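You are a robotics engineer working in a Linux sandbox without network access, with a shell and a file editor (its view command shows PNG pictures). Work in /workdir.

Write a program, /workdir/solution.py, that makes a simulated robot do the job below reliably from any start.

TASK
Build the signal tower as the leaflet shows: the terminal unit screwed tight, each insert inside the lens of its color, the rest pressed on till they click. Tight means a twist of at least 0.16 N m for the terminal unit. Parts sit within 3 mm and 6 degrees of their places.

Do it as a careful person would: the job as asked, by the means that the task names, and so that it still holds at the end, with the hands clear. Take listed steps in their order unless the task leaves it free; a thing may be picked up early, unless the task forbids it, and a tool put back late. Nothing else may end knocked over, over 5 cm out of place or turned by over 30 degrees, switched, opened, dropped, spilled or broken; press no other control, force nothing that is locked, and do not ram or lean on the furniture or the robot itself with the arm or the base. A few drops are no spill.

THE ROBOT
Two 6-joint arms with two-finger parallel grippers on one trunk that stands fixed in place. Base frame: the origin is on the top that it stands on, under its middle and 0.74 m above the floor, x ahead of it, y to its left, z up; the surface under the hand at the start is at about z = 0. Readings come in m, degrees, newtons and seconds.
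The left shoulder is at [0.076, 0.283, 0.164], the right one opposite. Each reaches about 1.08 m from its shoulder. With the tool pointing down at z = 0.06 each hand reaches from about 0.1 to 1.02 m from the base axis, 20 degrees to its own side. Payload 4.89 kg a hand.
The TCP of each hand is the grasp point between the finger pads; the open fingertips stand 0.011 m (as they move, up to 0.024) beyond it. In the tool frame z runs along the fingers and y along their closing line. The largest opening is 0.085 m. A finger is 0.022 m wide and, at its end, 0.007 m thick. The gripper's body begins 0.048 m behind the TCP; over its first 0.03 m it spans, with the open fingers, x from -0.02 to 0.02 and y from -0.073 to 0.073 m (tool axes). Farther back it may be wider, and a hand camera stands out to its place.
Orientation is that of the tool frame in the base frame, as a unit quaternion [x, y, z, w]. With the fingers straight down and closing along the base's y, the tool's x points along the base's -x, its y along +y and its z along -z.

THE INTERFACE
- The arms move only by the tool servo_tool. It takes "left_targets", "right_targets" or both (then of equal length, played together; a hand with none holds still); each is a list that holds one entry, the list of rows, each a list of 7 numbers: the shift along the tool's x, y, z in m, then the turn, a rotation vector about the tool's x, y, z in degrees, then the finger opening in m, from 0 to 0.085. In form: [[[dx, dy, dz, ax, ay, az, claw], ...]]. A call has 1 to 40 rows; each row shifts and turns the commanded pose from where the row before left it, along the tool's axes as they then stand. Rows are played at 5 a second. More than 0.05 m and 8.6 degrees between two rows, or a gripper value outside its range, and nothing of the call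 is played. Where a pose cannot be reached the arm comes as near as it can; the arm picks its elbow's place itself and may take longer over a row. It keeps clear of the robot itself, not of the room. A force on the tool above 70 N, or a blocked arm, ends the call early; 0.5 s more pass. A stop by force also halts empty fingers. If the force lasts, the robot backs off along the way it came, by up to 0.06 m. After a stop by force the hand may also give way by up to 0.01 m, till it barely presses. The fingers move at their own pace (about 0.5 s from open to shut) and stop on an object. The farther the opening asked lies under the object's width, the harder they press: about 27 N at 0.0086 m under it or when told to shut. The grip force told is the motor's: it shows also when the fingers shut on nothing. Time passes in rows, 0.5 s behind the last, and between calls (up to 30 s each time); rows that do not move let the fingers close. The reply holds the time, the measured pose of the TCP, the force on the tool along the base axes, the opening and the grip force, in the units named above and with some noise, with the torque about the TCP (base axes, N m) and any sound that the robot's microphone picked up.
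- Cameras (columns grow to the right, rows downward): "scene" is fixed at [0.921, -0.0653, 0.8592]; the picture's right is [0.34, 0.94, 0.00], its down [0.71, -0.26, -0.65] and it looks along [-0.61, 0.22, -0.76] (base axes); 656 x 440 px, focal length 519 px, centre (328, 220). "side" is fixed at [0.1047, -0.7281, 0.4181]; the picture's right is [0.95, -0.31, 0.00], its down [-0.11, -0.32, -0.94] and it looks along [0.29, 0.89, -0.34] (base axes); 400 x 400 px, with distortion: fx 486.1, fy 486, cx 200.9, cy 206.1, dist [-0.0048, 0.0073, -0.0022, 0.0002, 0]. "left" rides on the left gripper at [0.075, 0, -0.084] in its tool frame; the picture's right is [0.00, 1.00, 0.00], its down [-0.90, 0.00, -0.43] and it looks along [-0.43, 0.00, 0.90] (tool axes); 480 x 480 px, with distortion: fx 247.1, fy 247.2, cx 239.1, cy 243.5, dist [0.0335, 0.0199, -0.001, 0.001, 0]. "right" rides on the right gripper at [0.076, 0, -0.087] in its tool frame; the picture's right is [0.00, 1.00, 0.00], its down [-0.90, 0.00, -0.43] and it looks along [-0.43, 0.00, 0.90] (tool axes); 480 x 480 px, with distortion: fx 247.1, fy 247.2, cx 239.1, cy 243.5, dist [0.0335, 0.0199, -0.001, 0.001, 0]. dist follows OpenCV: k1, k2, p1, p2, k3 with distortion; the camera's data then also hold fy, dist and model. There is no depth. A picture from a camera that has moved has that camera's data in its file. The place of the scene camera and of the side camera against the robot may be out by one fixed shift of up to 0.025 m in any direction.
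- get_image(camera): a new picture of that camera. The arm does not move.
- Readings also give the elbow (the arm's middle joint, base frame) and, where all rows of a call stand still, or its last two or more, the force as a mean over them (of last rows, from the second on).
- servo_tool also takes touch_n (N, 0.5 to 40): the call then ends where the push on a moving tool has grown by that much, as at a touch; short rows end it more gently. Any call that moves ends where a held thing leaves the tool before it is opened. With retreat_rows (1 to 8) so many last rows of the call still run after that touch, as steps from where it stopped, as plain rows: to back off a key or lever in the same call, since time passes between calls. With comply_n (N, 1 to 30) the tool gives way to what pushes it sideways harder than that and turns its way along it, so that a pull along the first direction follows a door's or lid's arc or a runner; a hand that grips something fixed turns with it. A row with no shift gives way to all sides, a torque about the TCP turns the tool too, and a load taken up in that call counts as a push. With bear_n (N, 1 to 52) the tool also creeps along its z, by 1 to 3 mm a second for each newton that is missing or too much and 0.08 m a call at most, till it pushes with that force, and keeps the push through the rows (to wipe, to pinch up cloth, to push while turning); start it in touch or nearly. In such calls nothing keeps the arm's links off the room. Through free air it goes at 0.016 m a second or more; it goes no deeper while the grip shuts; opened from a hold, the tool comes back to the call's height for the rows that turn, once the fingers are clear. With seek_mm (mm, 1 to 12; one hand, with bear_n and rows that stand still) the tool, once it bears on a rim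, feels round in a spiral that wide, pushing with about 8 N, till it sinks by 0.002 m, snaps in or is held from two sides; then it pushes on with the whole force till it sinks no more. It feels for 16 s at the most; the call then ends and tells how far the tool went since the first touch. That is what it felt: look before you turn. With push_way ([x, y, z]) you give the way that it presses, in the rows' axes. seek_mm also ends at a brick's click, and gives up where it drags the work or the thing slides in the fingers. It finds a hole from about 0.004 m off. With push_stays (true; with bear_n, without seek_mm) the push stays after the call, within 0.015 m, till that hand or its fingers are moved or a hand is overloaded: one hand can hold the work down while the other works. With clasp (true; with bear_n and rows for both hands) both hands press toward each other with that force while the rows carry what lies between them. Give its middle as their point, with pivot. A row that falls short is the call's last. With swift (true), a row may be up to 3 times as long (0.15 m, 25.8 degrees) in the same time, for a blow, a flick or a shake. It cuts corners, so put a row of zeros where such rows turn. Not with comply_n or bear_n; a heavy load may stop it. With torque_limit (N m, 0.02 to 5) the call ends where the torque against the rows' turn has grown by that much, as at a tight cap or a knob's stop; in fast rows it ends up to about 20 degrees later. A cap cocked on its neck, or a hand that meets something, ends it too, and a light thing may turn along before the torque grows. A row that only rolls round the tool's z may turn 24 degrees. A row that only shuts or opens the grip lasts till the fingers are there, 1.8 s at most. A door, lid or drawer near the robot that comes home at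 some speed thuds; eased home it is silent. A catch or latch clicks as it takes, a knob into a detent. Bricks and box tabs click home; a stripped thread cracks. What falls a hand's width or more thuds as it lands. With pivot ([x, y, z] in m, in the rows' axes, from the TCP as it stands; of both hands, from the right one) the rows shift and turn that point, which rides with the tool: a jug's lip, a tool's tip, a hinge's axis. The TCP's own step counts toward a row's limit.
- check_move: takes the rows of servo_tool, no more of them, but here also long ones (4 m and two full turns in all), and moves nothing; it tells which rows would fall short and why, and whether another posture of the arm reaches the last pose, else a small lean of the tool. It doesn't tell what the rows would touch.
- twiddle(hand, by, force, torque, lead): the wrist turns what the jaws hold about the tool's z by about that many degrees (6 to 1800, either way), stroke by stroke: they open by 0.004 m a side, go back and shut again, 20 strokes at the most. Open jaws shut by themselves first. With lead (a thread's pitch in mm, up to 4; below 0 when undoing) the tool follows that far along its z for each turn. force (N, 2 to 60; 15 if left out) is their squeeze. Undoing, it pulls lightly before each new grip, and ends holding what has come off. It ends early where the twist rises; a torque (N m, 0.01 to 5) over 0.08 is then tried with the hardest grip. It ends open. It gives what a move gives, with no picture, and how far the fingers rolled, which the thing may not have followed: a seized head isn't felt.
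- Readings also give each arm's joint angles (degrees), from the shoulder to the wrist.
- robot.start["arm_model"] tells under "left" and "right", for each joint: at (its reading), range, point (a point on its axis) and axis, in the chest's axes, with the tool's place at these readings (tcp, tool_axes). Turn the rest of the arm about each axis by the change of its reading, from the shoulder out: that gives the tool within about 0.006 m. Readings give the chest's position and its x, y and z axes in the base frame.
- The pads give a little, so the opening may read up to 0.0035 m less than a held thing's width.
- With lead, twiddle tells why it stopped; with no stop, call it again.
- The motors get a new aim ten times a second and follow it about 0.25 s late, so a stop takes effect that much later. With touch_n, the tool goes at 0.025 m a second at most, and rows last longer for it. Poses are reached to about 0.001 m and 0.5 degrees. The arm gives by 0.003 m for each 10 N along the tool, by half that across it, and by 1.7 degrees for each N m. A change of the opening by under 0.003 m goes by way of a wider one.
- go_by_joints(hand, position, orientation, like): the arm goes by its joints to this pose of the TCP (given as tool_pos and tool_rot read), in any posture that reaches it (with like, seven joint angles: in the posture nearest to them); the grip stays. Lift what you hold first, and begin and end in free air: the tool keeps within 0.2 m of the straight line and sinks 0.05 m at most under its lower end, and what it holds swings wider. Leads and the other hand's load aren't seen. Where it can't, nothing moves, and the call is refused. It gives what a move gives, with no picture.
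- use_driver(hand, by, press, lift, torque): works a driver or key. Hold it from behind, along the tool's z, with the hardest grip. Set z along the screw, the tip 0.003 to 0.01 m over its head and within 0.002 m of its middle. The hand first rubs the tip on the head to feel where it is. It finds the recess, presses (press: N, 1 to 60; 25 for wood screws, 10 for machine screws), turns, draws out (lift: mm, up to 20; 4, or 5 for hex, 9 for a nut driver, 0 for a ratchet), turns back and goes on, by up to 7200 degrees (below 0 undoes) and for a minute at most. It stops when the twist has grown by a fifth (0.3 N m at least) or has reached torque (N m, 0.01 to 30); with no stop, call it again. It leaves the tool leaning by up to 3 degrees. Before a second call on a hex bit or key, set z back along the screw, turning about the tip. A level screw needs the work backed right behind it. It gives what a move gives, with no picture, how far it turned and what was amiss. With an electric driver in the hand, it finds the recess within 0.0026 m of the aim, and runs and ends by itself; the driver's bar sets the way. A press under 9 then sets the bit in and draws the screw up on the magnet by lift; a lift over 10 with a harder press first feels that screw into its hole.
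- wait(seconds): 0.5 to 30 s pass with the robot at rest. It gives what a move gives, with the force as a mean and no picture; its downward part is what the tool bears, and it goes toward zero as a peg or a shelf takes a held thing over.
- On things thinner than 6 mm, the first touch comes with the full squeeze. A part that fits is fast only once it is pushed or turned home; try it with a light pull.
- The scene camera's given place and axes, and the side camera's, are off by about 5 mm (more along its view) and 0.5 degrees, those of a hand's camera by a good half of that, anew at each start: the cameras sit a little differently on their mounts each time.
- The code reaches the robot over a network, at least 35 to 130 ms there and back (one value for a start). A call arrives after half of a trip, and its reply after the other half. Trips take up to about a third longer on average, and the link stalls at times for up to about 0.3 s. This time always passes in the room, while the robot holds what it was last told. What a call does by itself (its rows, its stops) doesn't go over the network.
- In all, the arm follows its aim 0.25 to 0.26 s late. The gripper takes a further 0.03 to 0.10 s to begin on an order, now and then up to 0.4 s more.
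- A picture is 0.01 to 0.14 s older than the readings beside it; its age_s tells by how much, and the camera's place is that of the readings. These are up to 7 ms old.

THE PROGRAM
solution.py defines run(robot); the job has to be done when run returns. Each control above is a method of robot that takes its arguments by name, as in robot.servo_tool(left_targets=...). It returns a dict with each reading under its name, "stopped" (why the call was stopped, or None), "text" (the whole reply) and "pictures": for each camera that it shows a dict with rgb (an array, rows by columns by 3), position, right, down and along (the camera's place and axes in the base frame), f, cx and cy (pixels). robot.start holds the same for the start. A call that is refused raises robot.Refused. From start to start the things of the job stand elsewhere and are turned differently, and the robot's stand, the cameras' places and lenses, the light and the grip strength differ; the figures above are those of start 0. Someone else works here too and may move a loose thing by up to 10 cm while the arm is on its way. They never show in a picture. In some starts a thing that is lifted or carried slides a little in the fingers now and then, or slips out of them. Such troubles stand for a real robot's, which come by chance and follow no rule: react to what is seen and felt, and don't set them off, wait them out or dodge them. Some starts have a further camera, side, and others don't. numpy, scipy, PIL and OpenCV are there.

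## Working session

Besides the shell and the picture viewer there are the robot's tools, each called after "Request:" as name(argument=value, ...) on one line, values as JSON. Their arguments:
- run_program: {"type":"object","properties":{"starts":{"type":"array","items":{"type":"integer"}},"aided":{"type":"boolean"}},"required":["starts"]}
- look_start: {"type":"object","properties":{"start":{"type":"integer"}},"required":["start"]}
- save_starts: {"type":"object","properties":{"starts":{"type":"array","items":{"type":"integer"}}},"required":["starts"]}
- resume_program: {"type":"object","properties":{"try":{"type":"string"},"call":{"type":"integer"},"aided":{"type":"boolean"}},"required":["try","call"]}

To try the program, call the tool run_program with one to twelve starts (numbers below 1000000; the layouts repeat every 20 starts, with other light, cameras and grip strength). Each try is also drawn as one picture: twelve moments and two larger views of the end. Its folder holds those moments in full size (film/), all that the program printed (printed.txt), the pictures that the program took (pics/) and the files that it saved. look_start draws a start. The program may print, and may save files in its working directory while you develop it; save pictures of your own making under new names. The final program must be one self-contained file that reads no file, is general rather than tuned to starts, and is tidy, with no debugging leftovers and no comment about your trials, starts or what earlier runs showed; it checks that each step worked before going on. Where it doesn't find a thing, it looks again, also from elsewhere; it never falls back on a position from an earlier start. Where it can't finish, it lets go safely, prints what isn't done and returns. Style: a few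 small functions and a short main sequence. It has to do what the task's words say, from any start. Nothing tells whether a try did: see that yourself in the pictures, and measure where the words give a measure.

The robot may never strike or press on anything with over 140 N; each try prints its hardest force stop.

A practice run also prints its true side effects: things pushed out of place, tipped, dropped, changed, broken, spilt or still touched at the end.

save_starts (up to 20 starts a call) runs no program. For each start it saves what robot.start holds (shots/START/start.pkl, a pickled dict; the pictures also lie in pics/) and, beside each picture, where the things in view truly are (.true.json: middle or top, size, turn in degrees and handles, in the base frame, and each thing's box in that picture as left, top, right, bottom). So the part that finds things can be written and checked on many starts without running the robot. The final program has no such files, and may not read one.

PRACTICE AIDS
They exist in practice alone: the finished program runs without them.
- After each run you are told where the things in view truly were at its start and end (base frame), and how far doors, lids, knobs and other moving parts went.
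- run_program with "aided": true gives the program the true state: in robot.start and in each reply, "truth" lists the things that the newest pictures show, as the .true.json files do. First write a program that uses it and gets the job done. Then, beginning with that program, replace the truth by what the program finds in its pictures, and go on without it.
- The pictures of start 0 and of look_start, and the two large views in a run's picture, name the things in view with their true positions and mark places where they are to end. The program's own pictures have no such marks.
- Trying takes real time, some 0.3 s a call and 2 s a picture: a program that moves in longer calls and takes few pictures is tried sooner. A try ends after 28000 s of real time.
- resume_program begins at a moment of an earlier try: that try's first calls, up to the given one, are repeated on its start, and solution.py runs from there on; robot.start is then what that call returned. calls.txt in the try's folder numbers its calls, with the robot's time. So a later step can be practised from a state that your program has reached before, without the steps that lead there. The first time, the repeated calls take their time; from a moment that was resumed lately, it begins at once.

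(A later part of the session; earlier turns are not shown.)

View /workdir/tmp/scenes0.png

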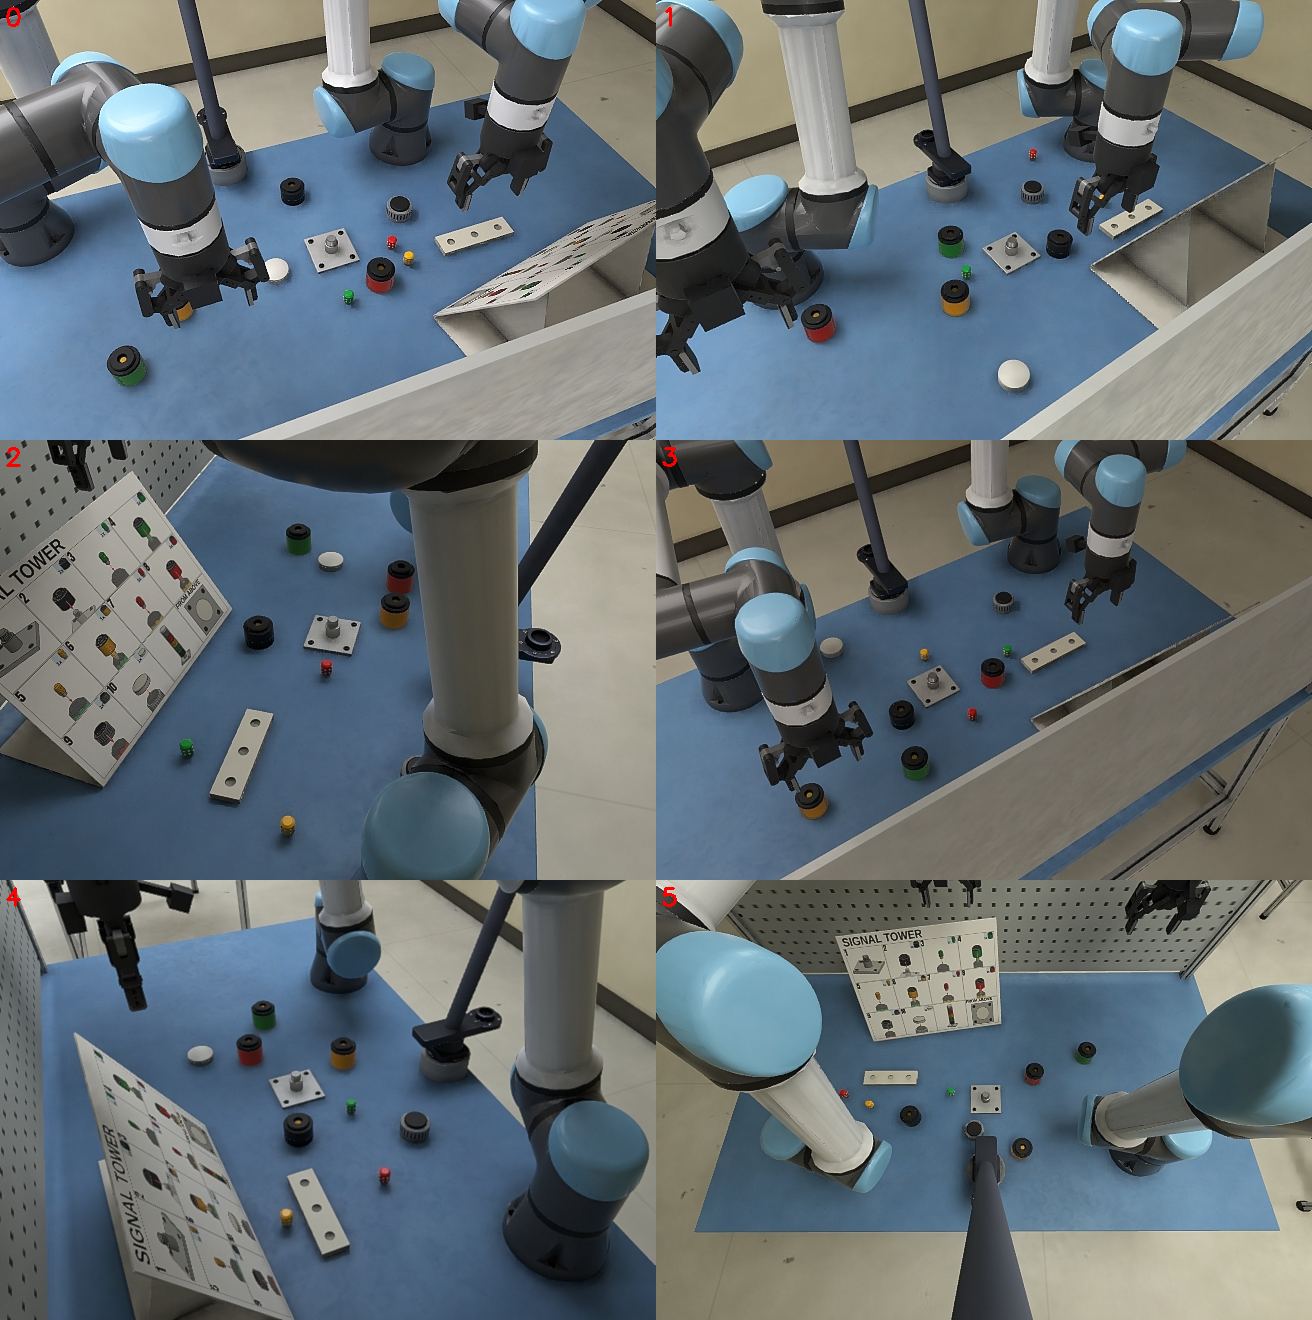

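View /workdir/tmp/scenes1.png

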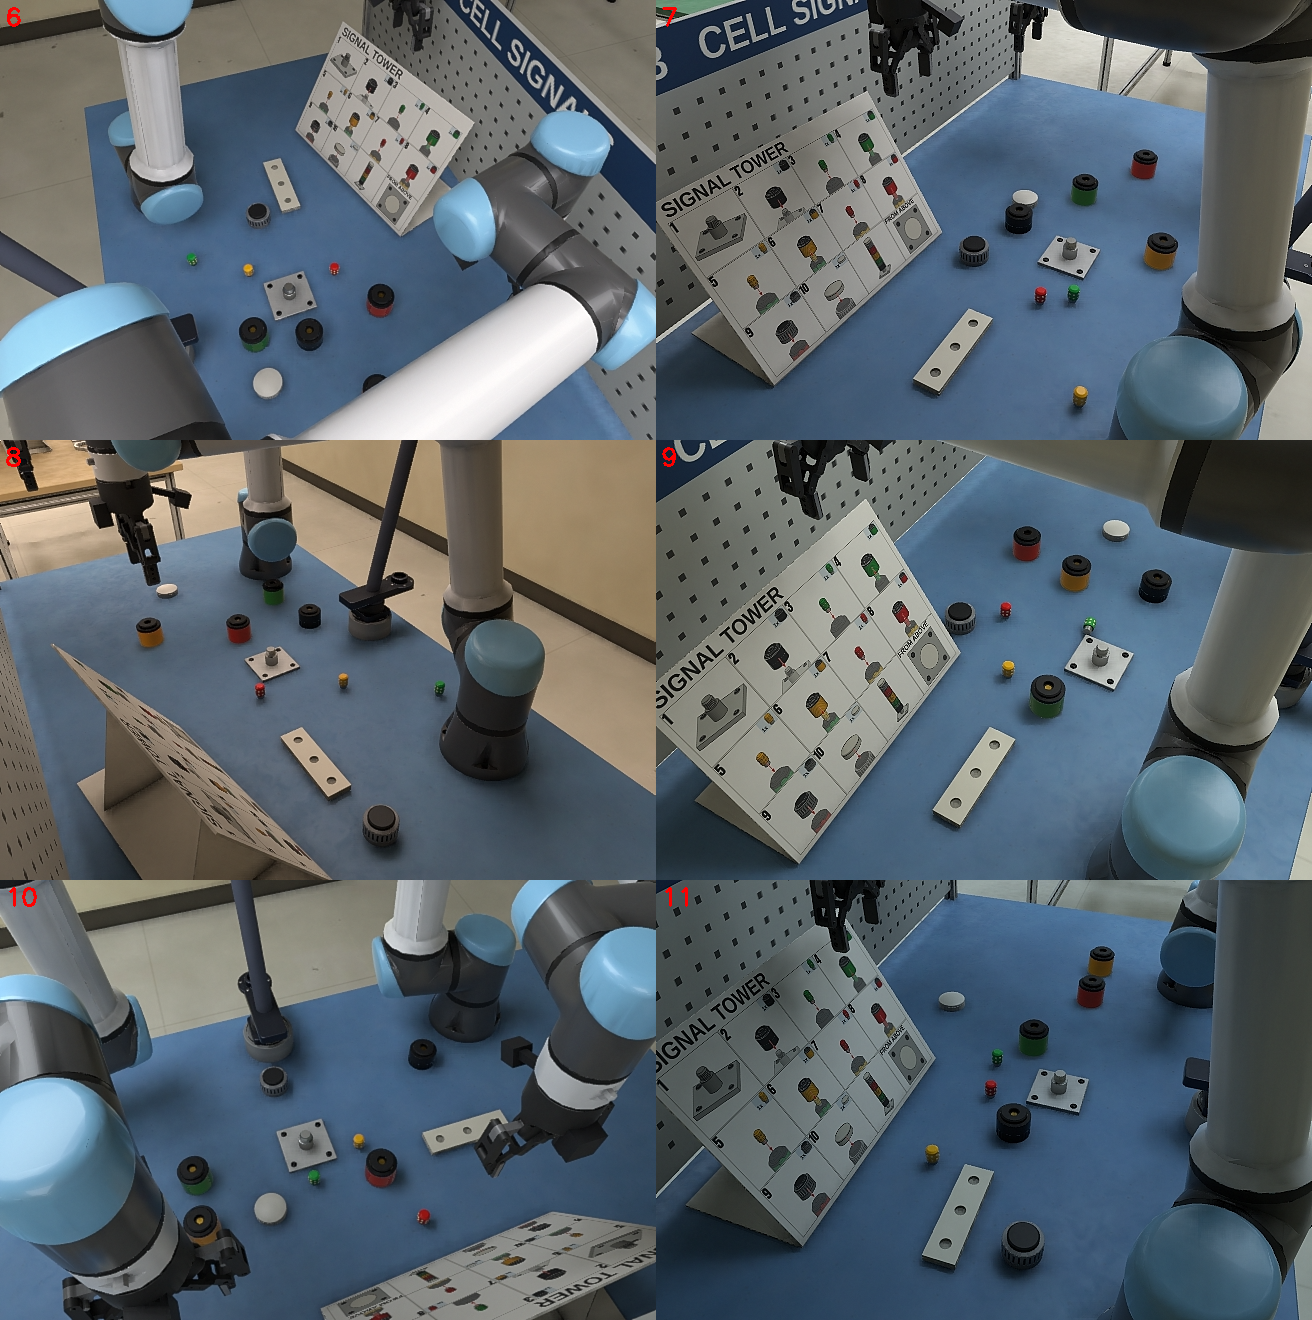

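View /workdir/tmp/scenes2.png

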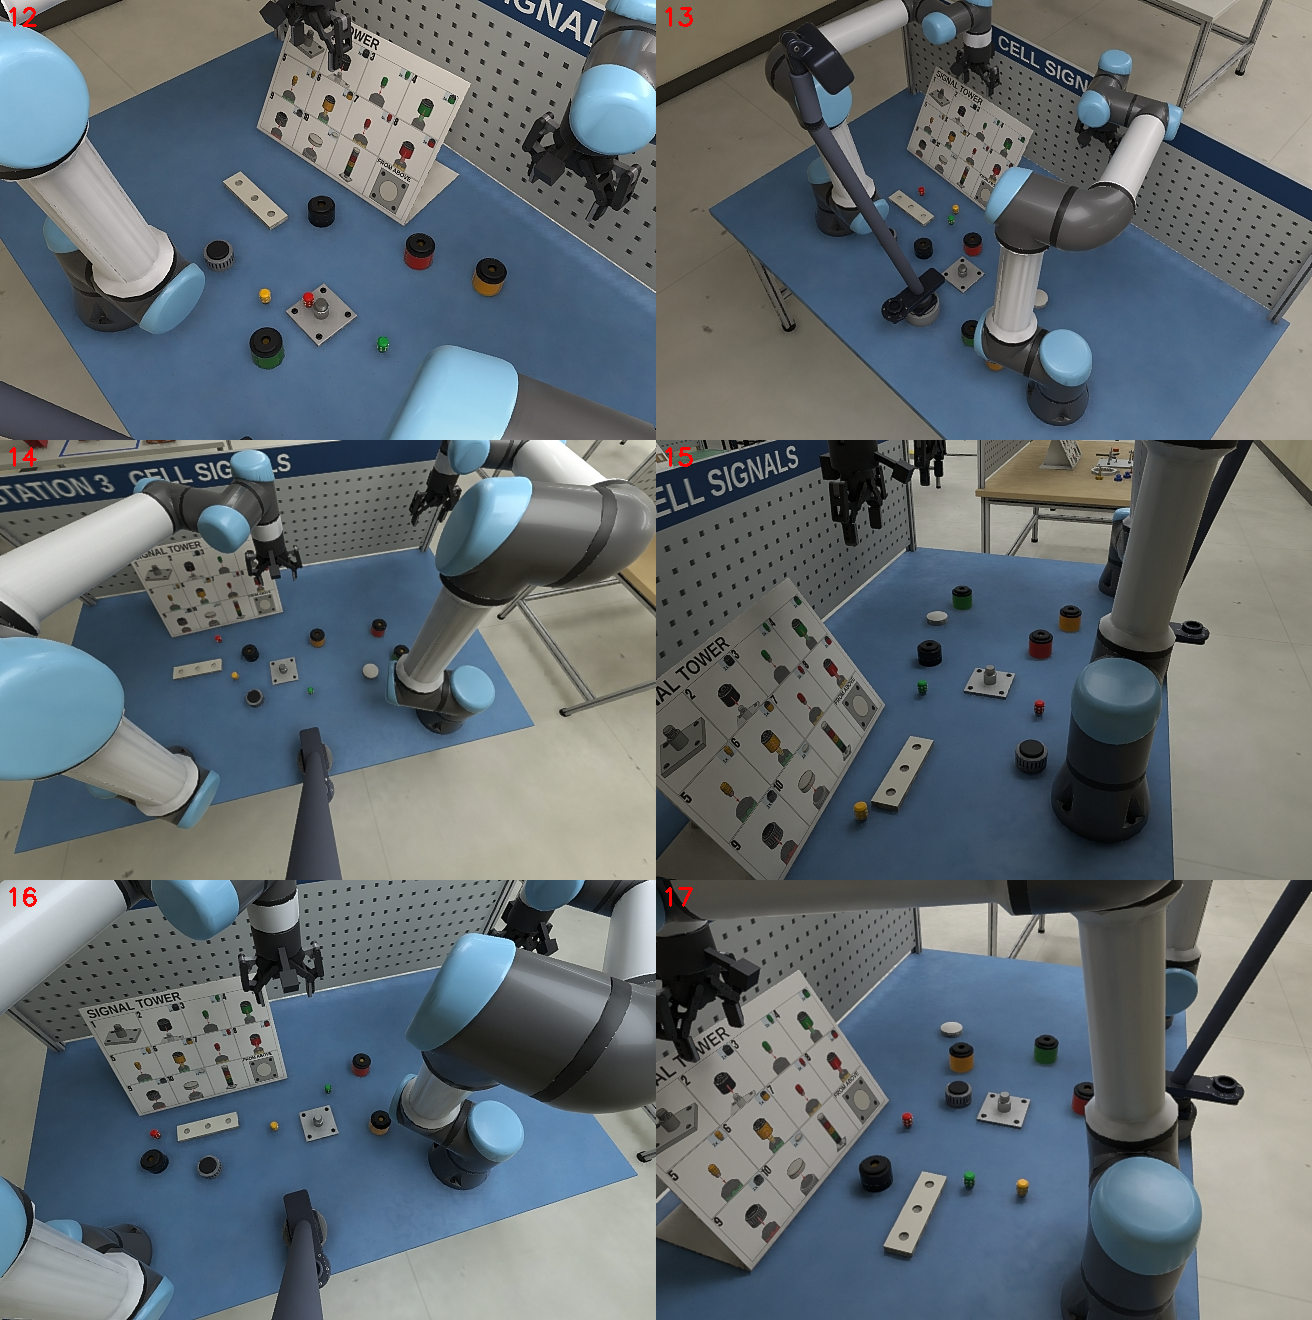

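```bash
cd /workdir && mkdir -p dev && cat > dev/lib0.py <<'EOF'
import time, pickle, json
import numpy as np, cv2
from scipy.spatial.transform import Rotation as Rot

DOWN = np.diag([-1.0, 1.0, -1.0])
def Rz(d): return Rot.from_euler('z', d, degrees=True).as_matrix()
def Ry(d): return Rot.from_euler('y', d, degrees=True).as_matrix()
def Rx(d): return Rot.from_euler('x', d, degrees=True).as_matrix()

class Arm:
    def __init__(s, robot, name):
        s.robot, s.name = robot, name
        s.take(robot.start); s.claw = min(0.085, robot.start[name+'_width'])
    def take(s, r):
        s.last = r
        s.p = np.array(r[s.name+'_tool_pos']); s.R = Rot.from_quat(r[s.name+'_tool_rot']).as_matrix()
        return r
    def rows(s, p, R, step=0.045, turn=8.0, p0=None, R0=None):
        p0 = s.p if p0 is None else p0; R0 = s.R if R0 is None else R0
        rv = Rot.from_matrix(R0.T @ R).as_rotvec(degrees=True)
        n = max(1, int(np.ceil(max(np.linalg.norm(p-p0)/step, np.linalg.norm(rv)/turn))))
        out = []
        for i in range(n):
            Ri = R0 @ Rot.from_rotvec(rv*i/n, degrees=True).as_matrix()
            out.append([*map(float, Ri.T @ (p-p0)/n), *map(float, rv/n), float(s.claw)])
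        return out
    def play(s, rows, **kw):
        for i in range(0, len(rows), 40):
            t=time.time()
            r = s.take(s.robot.servo_tool(**{s.name+'_targets': [rows[i:i+40]]}, **kw))
            if r['stopped']: print('STOPPED', r['stopped']); break
        return r
    def go(s, p, R=None, step=0.045, turn=8.0, **kw):
        p = np.array(p, float); R = s.R if R is None else R
        r = s.play(s.rows(p, R, step, turn), **kw)
        print(f"go {s.name} t={r['t']} -> {np.round(p,4)} err {np.round((s.p-p)*1000,1)} ang {np.degrees(Rot.from_matrix(R.T@s.R).magnitude()):.2f} F {r[s.name+'_ft_force']} q {r[s.name+'_joint angles']} pics {list(r['pictures'])}")
        return r
    def grip(s, w):
        s.claw = w
        return s.play([[0,0,0,0,0,0,w]])
EOF
cat dev/lib0.py > solution.py; cat >> solution.py <<'EOF'

def run(robot):
    L = Arm(robot, 'left')
    print([a for a in dir(robot) if not a.startswith('_')])
    c = np.array([0.569, 0.498, 0.133]); yaw = 12
    W = Rz(yaw)
    R = W @ Ry(-33) @ DOWN
    up = W @ np.array([np.cos(np.radians(60)), 0, np.sin(np.radians(60))]); side = W @ np.array([0,1.,0]); n = W @ np.array([-np.sin(np.radians(60)), 0, np.cos(np.radians(60))])
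    L.go([0.36,0.4,0.33], DOWN)
    t=time.time()
    for a,b,d in [(0,0,0.27),(0.1,0.07,0.15),(-0.1,0.07,0.15),(-0.1,-0.03,0.15),(0.1,-0.03,0.15)]:
        cam = c + side*a + up*b + n*d - W@np.array([0.02,0,0])
        r = L.go(cam - R @ np.array([0.075,0,-0.084]), R)
        print('move', time.time()-t); t=time.time()
        r = robot.get_image(camera='left')
        print('img', time.time()-t); t=time.time()
    print(r['text'])
    print(r.keys())
    print(L.go(L.p+[-0.05,0,0.05])['text'])
EOF
```

```text
(no output)
```

Request:
run_program(starts=[0], aided=true)

```text
start 0: the program ran to its end; ended at 11 s after 12 calls; force stops 0; side effects: none; picture: runs/002_start0/film.png
truly, at the start (base frame, m): led insert middle [0.435, 0.139, 0.016], turned 86.0 degrees; led insert middle [0.392, 0.283, 0.016], turned -23.0 degrees; led insert middle [0.345, 0.268, 0.016], turned -13.0 degrees; terminal unit middle [0.137, 0.122, 0.022], turned -35.0 degrees; lens module middle [0.434, -0.265, 0.026], turned -169.0 degrees; lens module middle [0.338, -0.165, 0.026], turned 75.0 degrees; lens module middle [0.412, 0.212, 0.026], turned 38.0 degrees; buzzer middle [0.265, 0.322, 0.019], turned -108.0 degrees; top cap middle [0.323, 0.027, 0.01], turned -7.0 degrees; leaflet middle [0.569, 0.498, 0.133], turned -78.0 degrees; lamp stand middle [0.38, 0.44, 0.006], turned -90.0 degrees
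truly, at the end (base frame, m): led insert middle [0.435, 0.139, 0.016], turned 86.0 degrees; led insert middle [0.392, 0.283, 0.016], turned -23.0 degrees; led insert middle [0.345, 0.268, 0.016], turned -13.0 degrees; terminal unit middle [0.137, 0.122, 0.022], turned -35.0 degrees; lens module middle [0.434, -0.265, 0.026], turned -169.0 degrees; lens module middle [0.338, -0.165, 0.026], turned 75.0 degrees; lens module middle [0.412, 0.212, 0.026], turned 38.0 degrees; buzzer middle [0.265, 0.322, 0.019], turned -108.0 degrees; top cap middle [0.323, 0.027, 0.01], turned -7.0 degrees; leaflet middle [0.569, 0.498, 0.133], turned -78.0 degrees; lamp stand middle [0.38, 0.44, 0.006], turned -90.0 degrees
['Refused', 'start']
go left t=1.4 -> [0.36 0.4  0.33] err [ 0.  -0.5 -0.7] ang 0.36 F [0.0, -1.1, -0.6] q [-22.8, -31.5, 0.0, 115.0, 83.7, 89.8, -22.8] pics []
go left t=3.1 -> [0.427  0.4678 0.2384] err [-0.8  0.5  1.1] ang 0.43 F [-0.1, -0.9, 1.5] q [-39.1, -38.9, 0.0, 143.8, 134.6, 75.8, -23.4] pics []
move 1.3406496047973633
img 1.5179944038391113
go left t=4.7 -> [0.5421 0.5945 0.239 ] err [ 0.6  0.2 -0.7] ang 0.46 F [0.5, 0.0, -0.2] q [-43.0, -9.6, 0.0, 128.4, 147.5, 73.8, -27.0] pics []
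move 0.8544907569885254
img 1.2594099044799805
go left t=6.4 -> [0.5837 0.3989 0.239 ] err [-0.9 -0.4  0.5] ang 0.52 F [-0.5, -0.1, 0.5] q [-12.4, -6.5, 0.0, 127.1, 153.8, 90.2, -0.3] pics []
move 0.963688850402832
img 1.4812185764312744
go left t=7.9 -> [0.5348 0.3885 0.1524] err [1.1 0.5 0.7] ang 0.36 F [-0.8, 0.0, 1.1] q [-13.0, -3.5, 0.0, 140.7, 170.5, 89.2, -0.9] pics []
move 0.8574991226196289
img 1.2185518741607666
go left t=9.8 -> [0.4932 0.5841 0.1524] err [-0.1 -0.5 -0.5] ang 0.23 F [0.8, 0.3, -0.8] q [-47.9, -8.4, 0.0, 143.1, 162.4, 71.3, -31.1] pics []
move 1.51242995262146
img 1.2691328525543213
taken
dict_keys(['stopped', 'text', 'taken', 'truth', 'pictures'])
go left t=10.9 -> [0.4431 0.5836 0.2019] err [ 0.8 -1.4 -0.6] ang 0.16 F [-0.2, -0.1, 0.5] q [-55.7, -25.0, 0.0, 143.7, 143.9, 67.8, -38.5] pics []
t: 10.9
left_tool_pos: [0.4439, 0.5822, 0.2013]
left_tool_rot: [-0.101, 0.953, 0.029, 0.284]
left_ft_force: [-0.2, -0.1, 0.5]
left_wrist_torque: [0.01, 0.0, 0.0]
left_width: 0.0852
left_finger_force: 0.2
left_joint angles: [-55.7, -25.0, 0.0, 143.7, 143.9, 67.8, -38.5]
left_elbow: [-0.0359, 0.2677, 0.5457]
right_tool_pos: [0.5532, -0.0929, 0.2988]
right_tool_rot: [0.001, 1.0, 0.001, 0.0]
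right_ft_force: [-0.2, -0.3, 0.0]
right_wrist_torque: [0.02, -0.01, 0.02]
right_width: 0.0853
right_finger_force: 0.0
right_joint angles: [20.5, 11.7, 0.0, 84.1, 95.9, 89.9, 20.5]
right_elbow: [0.1403, -0.3837, 0.5806]
left joints allow a turn about the tool's z of: [130.0, -210.0]
chest position: [0.0, 0.0, 0.164]
chest axes: [[1.0, 0.0, 0.0], [0.0, 1.0, 0.0], [0.0, 0.0, 1.0]]
```

```bash
cd /workdir && ls -R runs/002_start0 | head -60; cat runs/002_start0/calls.txt; cd runs/002_start0/pics; python3 -c "
import cv2,glob,numpy as np
fs=sorted(glob.glob('*left.png')); print(fs)
ims=[cv2.resize(cv2.imread(f)[::-1,::-1],None,fx=1.6,fy=1.6,interpolation=cv2.INTER_CUBIC) for f in fs[-4:]]
cv2.imwrite('/workdir/tmp/a.png',np.vstack([np.hstack([ims[0],ims[1]]),np.hstack([ims[3],ims[2]])]))
"
```

```text
runs/002_start0:
calls.txt
film
film.png
pics
printed.txt
solution.py

runs/002_start0/film:
00_0s.png
01_0s.png
02_0s.png
03_6s.png
04_6s.png
05_6s.png
06_6s.png
07_6s.png
08_6s.png
09_11s.png
10_11s.png
11_11s.png

runs/002_start0/pics:
000_left.json
000_left.png
000_right.json
000_right.png
000_scene.json
000_scene.png
000_side.json
000_side.png
003_left.json
003_left.png
005_left.json
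005_left.png
008_left.json
008_left.png
010_left.json
010_left.png
012_left.json
012_left.png
1 1.4 s servo_tool
2 3.1 s servo_tool
3 3.2 s get_image
4 4.7 s servo_tool
5 4.8 s get_image
6 6.4 s servo_tool
7 6.5 s get_image
8 7.9 s servo_tool
9 8.0 s get_image
10 9.8 s servo_tool
11 9.9 s get_image
12 10.9 s servo_tool
['000_left.png', '003_left.png', '005_left.png', '008_left.png', '010_left.png', '012_left.png']
```

View /workdir/tmp/a.png

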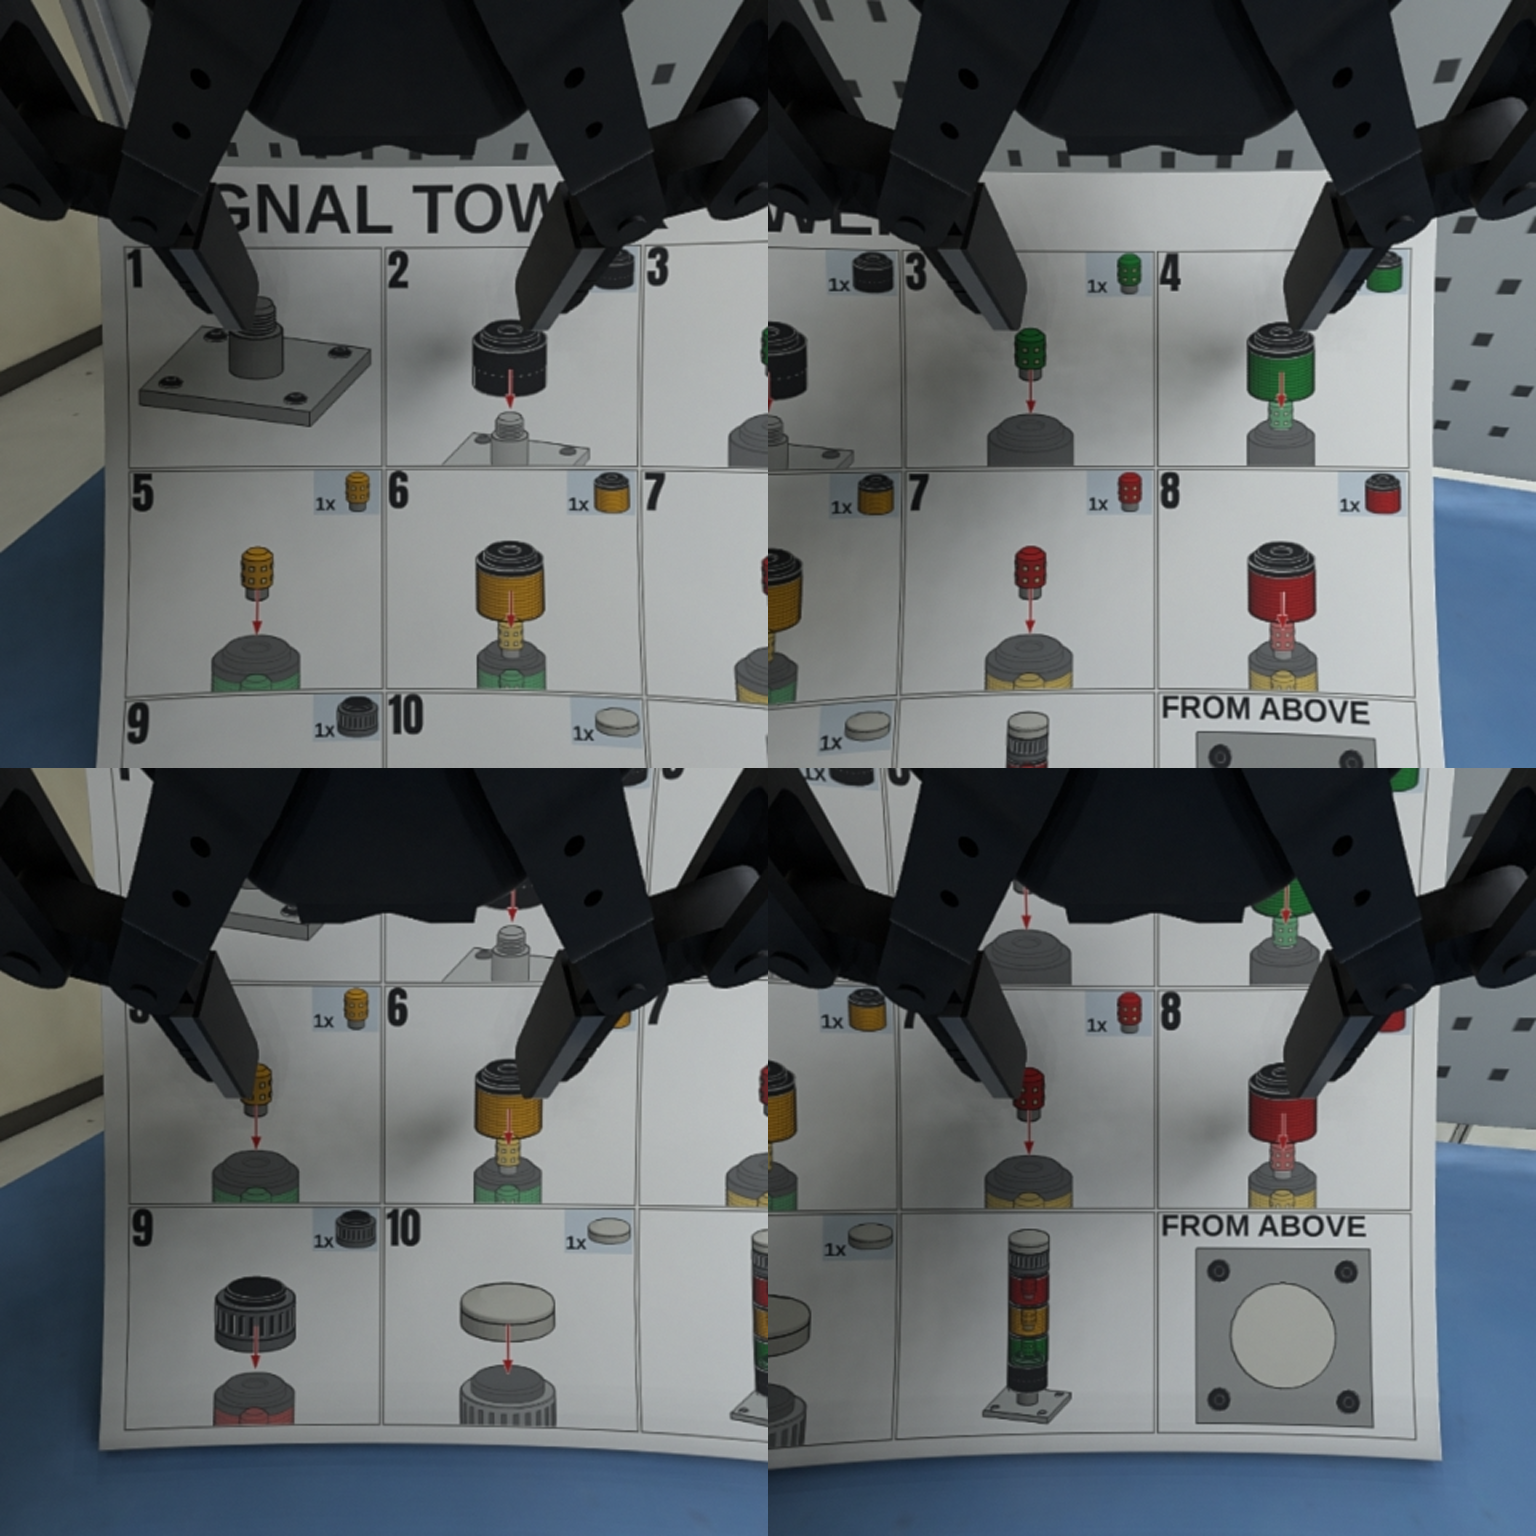

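```bash
cd /workdir && cat dev/lib0.py > solution.py; cat >> solution.py <<'EOF'

CAM = np.array([0.075,0,-0.084]); AL = np.array([-0.43,0,0.9])
def run(robot):
    L = Arm(robot, 'left')
    print(json.dumps(robot.start['truth'])[:1500])
    def look(target, d, pitch, yaw=0):
        R = Rz(yaw) @ Ry(-pitch) @ DOWN
        v = R @ np.array([-0.05,0,1.0]); v /= np.linalg.norm(v)
        cam = np.array(target) - d*v
        L.go(cam - R@CAM, R)
        return robot.get_image(camera='left')
    L.go([0.4,0.25,0.25], DOWN)
    look([0.30,0.145,0.03], 0.16, 0)
    look([0.30,0.145,0.03], 0.14, 45, -30)
    look([0.345,0.268,0.02], 0.14, 45, -20)
    look([0.412,0.212,0.04], 0.14, 0, -20)
    look([0.265,0.322,0.03], 0.14, 0, -60)
    look([0.137,0.122,0.03], 0.15, 0, -90)
    look([0.137,0.122,0.03], 0.15, 40, -90)
    r=look([0.323,0.027,0.02], 0.13, 40, -60)
    print(json.dumps(r['truth'])[:1500])
EOF
```

```text
(no output)
```

Request:
run_program(starts=[0], aided=true)

```text
start 0: the program ran to its end; ended at 15 s after 17 calls; force stops 0; side effects: none; picture: runs/003_start0/film.png
truly, at the start (base frame, m): led insert middle [0.435, 0.139, 0.016], turned 86.0 degrees; led insert middle [0.392, 0.283, 0.016], turned -23.0 degrees; led insert middle [0.345, 0.268, 0.016], turned -13.0 degrees; terminal unit middle [0.137, 0.122, 0.022], turned -35.0 degrees; lens module middle [0.434, -0.265, 0.026], turned -169.0 degrees; lens module middle [0.338, -0.165, 0.026], turned 75.0 degrees; lens module middle [0.412, 0.212, 0.026], turned 38.0 degrees; buzzer middle [0.265, 0.322, 0.019], turned -108.0 degrees; top cap middle [0.323, 0.027, 0.01], turned -7.0 degrees; leaflet middle [0.569, 0.498, 0.133], turned -78.0 degrees; lamp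 stand middle [0.38, 0.44, 0.006], turned -90.0 degrees
truly, at the end (base frame, m): led insert middle [0.435, 0.139, 0.016], turned 86.0 degrees; led insert middle [0.392, 0.283, 0.016], turned -23.0 degrees; led insert middle [0.345, 0.268, 0.016], turned -13.0 degrees; terminal unit middle [0.137, 0.122, 0.022], turned -35.0 degrees; lens module middle [0.434, -0.265, 0.026], turned -169.0 degrees; lens module middle [0.338, -0.165, 0.026], turned 75.0 degrees; lens module middle [0.412, 0.212, 0.026], turned 38.0 degrees; buzzer middle [0.265, 0.322, 0.019], turned -108.0 degrees; top cap middle [0.323, 0.027, 0.01], turned -7.0 degrees; lamp stand middle [0.38, 0.44, 0.006], turned -90.0 degrees
 F [-0.1, -1.2, 1.3] q [23.1, -2.6, 0.0, 130.3, 127.5, 90.1, 23.0] pics []
go left t=5.1 -> [0.3075 0.1407 0.1176] err [10.9  1.  -0.9] ang 9.78 F [-0.2, -0.3, 0.2] q [25.7, -11.0, 0.0, 158.7, 184.8, 88.9, 2.1] pics []
go left t=6.0 -> [0.3531 0.2651 0.1076] err [ -34.2 -122.5    8.9] ang 9.61 F [-0.6, 0.0, 0.5] q [25.4, -11.1, 0.0, 158.8, 184.6, 88.7, 1.9] pics []
go left t=7.7 -> [0.4759 0.1887 0.0958] err [ 0.3  1.4 -0. ] ang 0.22 F [-0.9, 0.0, 0.8] q [12.5, 7.2, 0.0, 122.0, 129.0, 89.9, -7.7] pics []
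go left t=9.4 -> [0.299  0.2631 0.0858] err [-1.1 -2.2 -0.7] ang 0.67 F [0.8, 0.4, -0.8] q [5.9, -23.4, 0.0, 148.9, 126.1, 90.0, -53.9] pics []
go left t=11.4 -> [0.137  0.0545 0.0958] err [-0.3  1.6 -0.1] ang 0.73 F [-0.2, -0.1, 0.4] q [57.3, -7.4, 0.0, 136.4, 128.5, 90.4, -32.7] pics []
go left t=13.1 -> [0.137  0.1126 0.1238] err [  0.5 -15.8  -7.5] ang 10.34 F [-0.3, 1.0, -0.3] q [31.0, -37.7, 0.0, 158.6, 137.0, 64.8, -55.4] pics []
go left t=14.8 -> [0.3345 0.0071 0.0991] err [-0.2  0.9 -1.6] ang 0.66 F [-0.1, -0.5, 0.7] q [31.5, 9.6, 0.0, 145.9, 191.2, 72.1, -22.8] pics []
[{"name": "led insert", "centre": [0.435, 0.139, 0.016], "size": [0.019, 0.019, 0.031], "yaw": 86.0, "tilt": 0, "foot_top_z": [0.0, 0.031]}, {"name": "led insert", "centre": [0.392, 0.283, 0.016], "size": [0.019, 0.019, 0.031], "yaw": -23.0, "tilt": 0, "foot_top_z": [0.0, 0.031]}, {"name": "led insert", "centre": [0.345, 0.268, 0.016], "size": [0.019, 0.019, 0.031], "yaw": -13.0, "tilt": 0, "foot_top_z": [0.0, 0.031]}, {"name": "terminal unit", "centre": [0.137, 0.122, 0.022], "size": [0.054, 0.054, 0.043], "yaw": -35.0, "tilt": 0, "foot_top_z": [0.0, 0.043]}, {"name": "lens module", "centre": [0.434, -0.265, 0.026], "size": [0.054, 0.054, 0.051], "yaw": -169.0, "tilt": 0, "foot_top_z": [0.0, 0.051]}, {"name": "lens module", "centre": [0.338, -0.165, 0.026], "size": [0.054, 0.054, 0.051], "yaw": 75.0, "tilt": 0, "foot_top_z": [0.0, 0.051]}, {"name": "lens module", "centre": [0.412, 0.212, 0.026], "size": [0.054, 0.054, 0.051], "yaw": 38.0, "tilt": 0, "foot_top_z": [0.0, 0.051]}, {"name": "buzzer", "centre": [0.265, 0.322, 0.019], "size": [0.054, 0.054, 0.037], "yaw": -108.0, "tilt": 0, "foot_top_z": [0.0, 0.037]}, {"name": "top cap", "centre": [0.323, 0.027, 0.01], "size": [0.054, 0.054, 0.02], "yaw":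 -7.0, "tilt": 0, "foot_top_z": [0.0, 0.02]}, {"name": "lamp stand", "centre": [0.38, 0.44, 0.006], "size": [0.16, 0.045, 0.012], "yaw": -90.0, "tilt": 0, "foot_top_z": [0.0, 0.012]}]
```

```bash
cd /workdir && cat > dev/mont.py <<'EOF'
import sys, cv2, glob, numpy as np, os
# usage: mont.py out cols scale [crop=x0,y0,x1,y1] [flip] [gamma=g] files...
out, cols, sc = sys.argv[1], int(sys.argv[2]), float(sys.argv[3]); crop=None; flip=False; gamma=1; fs=[]
for a in sys.argv[4:]:
    if a.startswith('crop='): crop=list(map(int,a[5:].split(',')))
    elif a=='flip': flip=True
    elif a.startswith('gamma='): gamma=float(a[6:])
    else: fs.append(a)
ims=[]
for f in fs:
    im=cv2.imread(f)
    if crop: im=im[crop[1]:crop[3],crop[0]:crop[2]]
    if flip: im=im[::-1,::-1]
    im=(255*(im/255.)**gamma).astype(np.uint8)
    im=cv2.resize(im,None,fx=sc,fy=sc,interpolation=cv2.INTER_CUBIC if sc>1 else cv2.INTER_AREA)
    cv2.putText(im,os.path.basename(f)[:-4],(3,14),0,0.45,(0,255,255),1)
    ims.append(im)
H=max(i.shape[0] for i in ims); W=max(i.shape[1] for i in ims)
ims=[cv2.copyMakeBorder(i,0,H-i.shape[0],0,W-i.shape[1],0) for i in ims]
while len(ims)%cols: ims.append(np.zeros_like(ims[0]))
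cv2.imwrite(out,np.vstack([np.hstack(ims[k:k+cols]) for k in range(0,len(ims),cols)]))
EOF
ls runs/003_start0/pics/*left.png; python3 dev/mont.py tmp/a.png 3 2 crop=120,110,360,350 flip gamma=0.7 $(ls runs/003_start0/pics/*left.png | tail -n +2)
```

```text
runs/003_start0/pics/000_left.png
runs/003_start0/pics/003_left.png
runs/003_start0/pics/006_left.png
runs/003_start0/pics/008_left.png
runs/003_start0/pics/010_left.png
runs/003_start0/pics/012_left.png
runs/003_start0/pics/015_left.png
runs/003_start0/pics/017_left.png
runs/003_start0/pics/019_left.png
```

View /workdir/tmp/a.png

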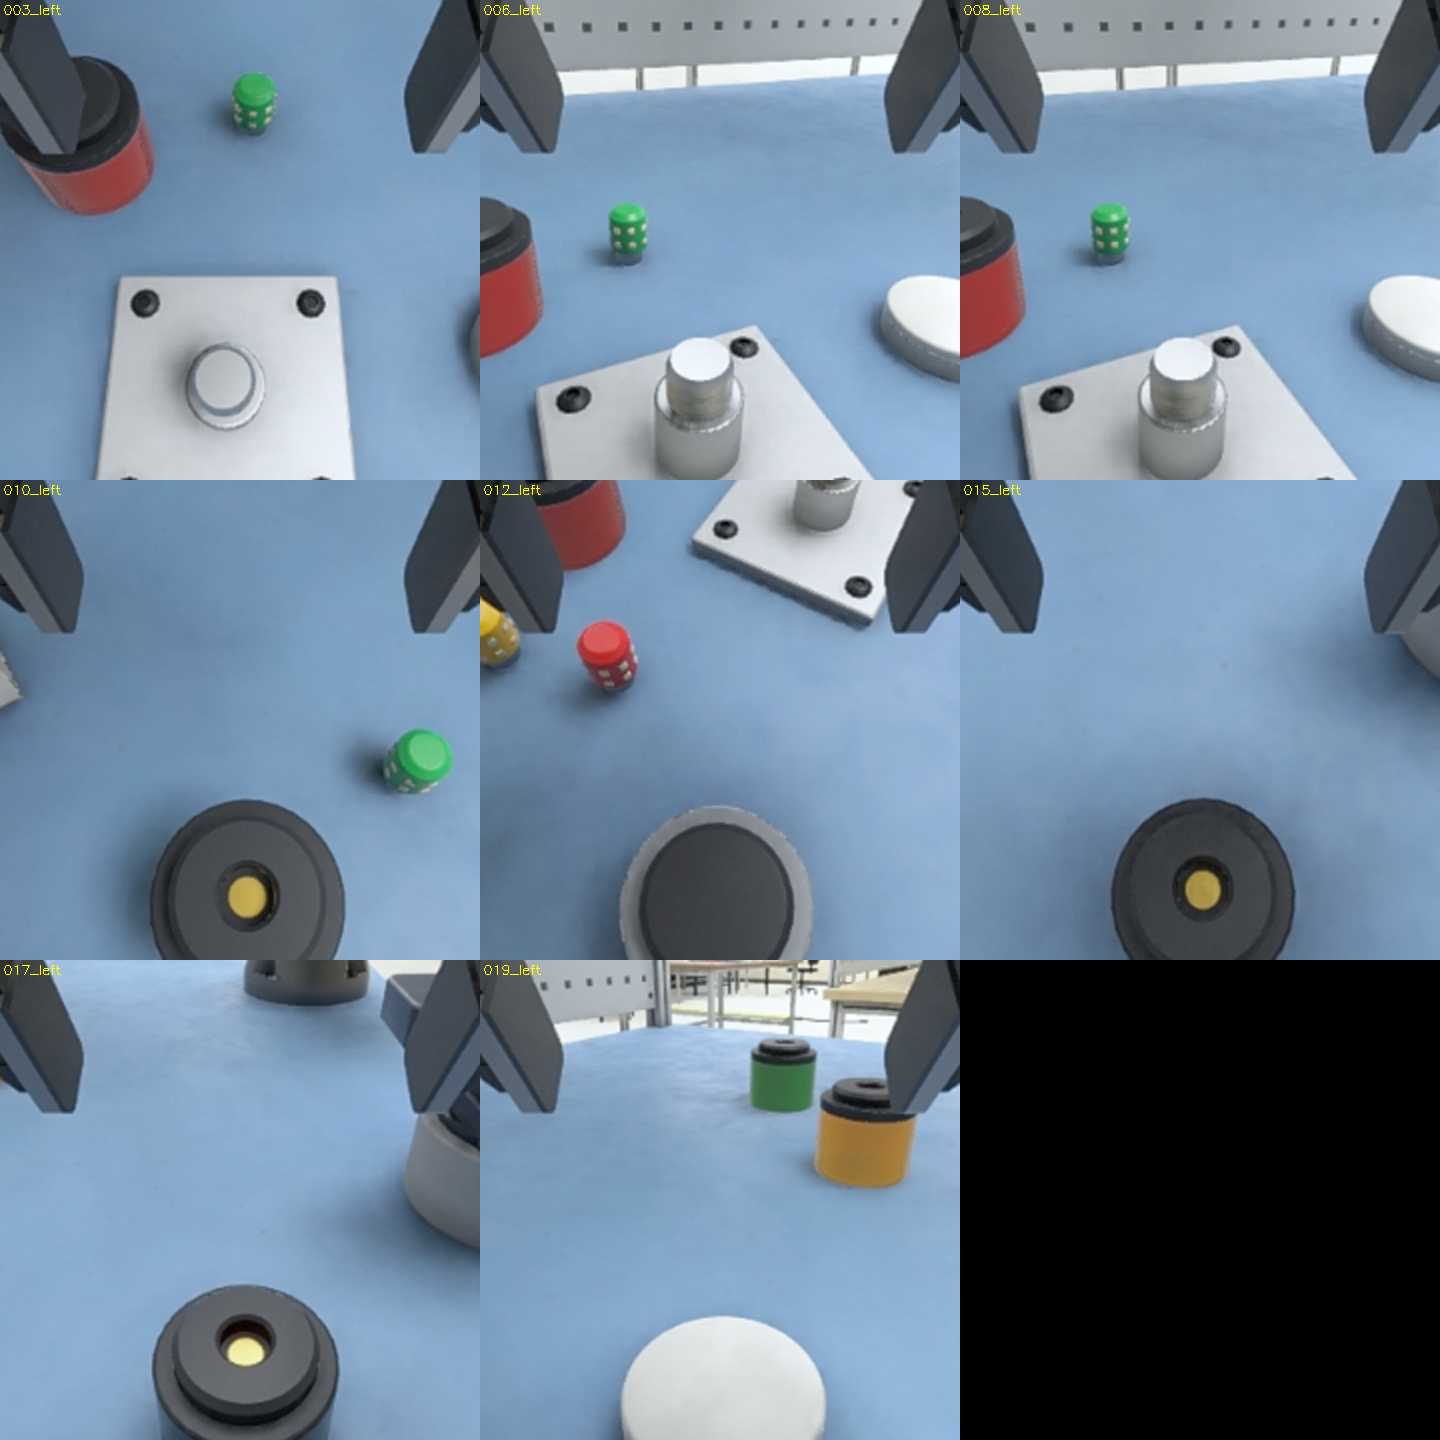

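View /workdir/runs/003_start0/film.png

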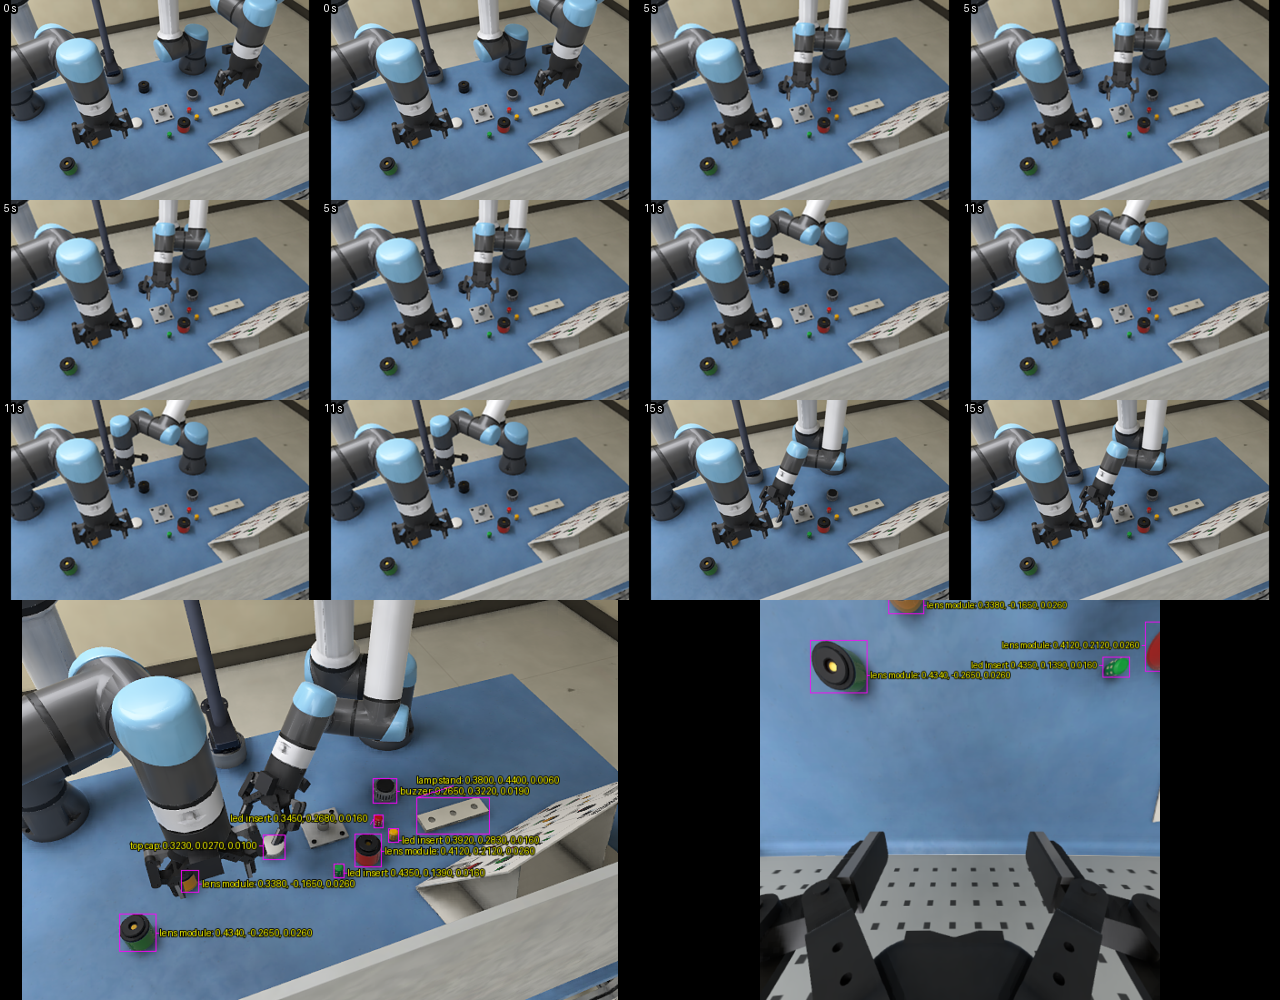

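```bash
cd /workdir && cat > dev/cam.py <<'EOF'
import json, numpy as np, cv2
from scipy.spatial.transform import Rotation as Rot
def load(f):
    d=json.load(open(f[:-4]+'.json')); d['rgb']=cv2.imread(f)[:,:,::-1].copy(); return d
class Cam:
    def __init__(s,d,delta=np.zeros(6)):
        A=np.array([d['right'],d['down'],d['along']],float).T
        U,_,V=np.linalg.svd(A); A=U@V
        s.p=np.array(d['position'])+A@delta[:3]; s.R=A@Rot.from_rotvec(delta[3:]).as_matrix()
        s.K=np.array([[d['f'],0,d['cx']],[0,d.get('fy',d['f']),d['cy']],[0,0,1.]]); s.D=np.array(d.get('dist',[0]*5),float); s.rgb=d['rgb']
    def proj(s,P):
        Q=(np.asarray(P,float).reshape(-1,3)-s.p)@s.R
        return cv2.projectPoints(Q,np.zeros(3),np.zeros(3),s.K,s.D)[0].reshape(-1,2)
    def ray(s,uv):
        n=cv2.undistortPoints(np.asarray(uv,float).reshape(-1,1,2),s.K,s.D).reshape(-1,2)
        return np.c_[n,np.ones(len(n))]@s.R.T
    def onz(s,uv,z):
        r=s.ray(uv); return s.p+r*((z-s.p[2])/r[:,2])[:,None]
EOF
python3 - <<'EOF'
import sys; sys.path.insert(0,'dev')
from cam import *
import glob
from scipy import ndimage as ni
for f in sorted(glob.glob('runs/003_start0/pics/*left.png')):
    c=Cam(load(f))
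    g=c.rgb.astype(float).mean(2)
    print(f, c.p.round(3))
    for dx in (-1,1):
        for dy in (-1,1):
            P=np.array([0.3+dx*0.035,0.15+dy*0.035,0.01])
            if (P-c.p)@c.R[:,2]<0.02: continue
            u=c.proj(P)[0]
            if not(15<u[0]<465 and 15<u[1]<465): continue
            x,y=np.round(u).astype(int); w=g[y-14:y+15,x-14:x+15]
            m=w<0.45*np.percentile(w,85)
            l,n=ni.label(m)
            best=None
            for k in range(1,n+1):
                yy,xx=np.nonzero(ni.binary_fill_holes(l==k))
                if len(yy)>8 and yy.min()>0 and xx.min()>0 and yy.max()<28 and xx.max()<28:
                    uv=[xx.mean()+x-14,yy.mean()+y-14]; print('   ',dx,dy,np.round(uv,1),len(yy),c.onz(uv,0.01).round(4))
EOF
```

```text
runs/003_start0/pics/000_left.png [0.421 0.337 0.368]
runs/003_start0/pics/003_left.png [0.292 0.145 0.192]
    1 -1 [204.2 197.7] 158 [[0.3396 0.1182 0.01  ]]
runs/003_start0/pics/006_left.png [0.219 0.189 0.139]
    1 -1 [227.6 175.6] 116 [[0.3394 0.1186 0.01  ]]
runs/003_start0/pics/008_left.png [0.219 0.19  0.139]
runs/003_start0/pics/010_left.png [0.406 0.216 0.18 ]
runs/003_start0/pics/012_left.png [0.26  0.326 0.169]
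    -1 -1 [124.6 351.2] 45 [[0.2649 0.1176 0.01  ]]
    1 1 [236.8 324.8] 90 [[0.3361 0.1932 0.01  ]]
runs/003_start0/pics/015_left.png [0.137 0.131 0.181]
    -1 -1 [447.5 146.6] 274 [[0.2657 0.1178 0.01  ]]
runs/003_start0/pics/017_left.png [0.138 0.204 0.153]
runs/003_start0/pics/019_left.png [0.279 0.105 0.115]
```

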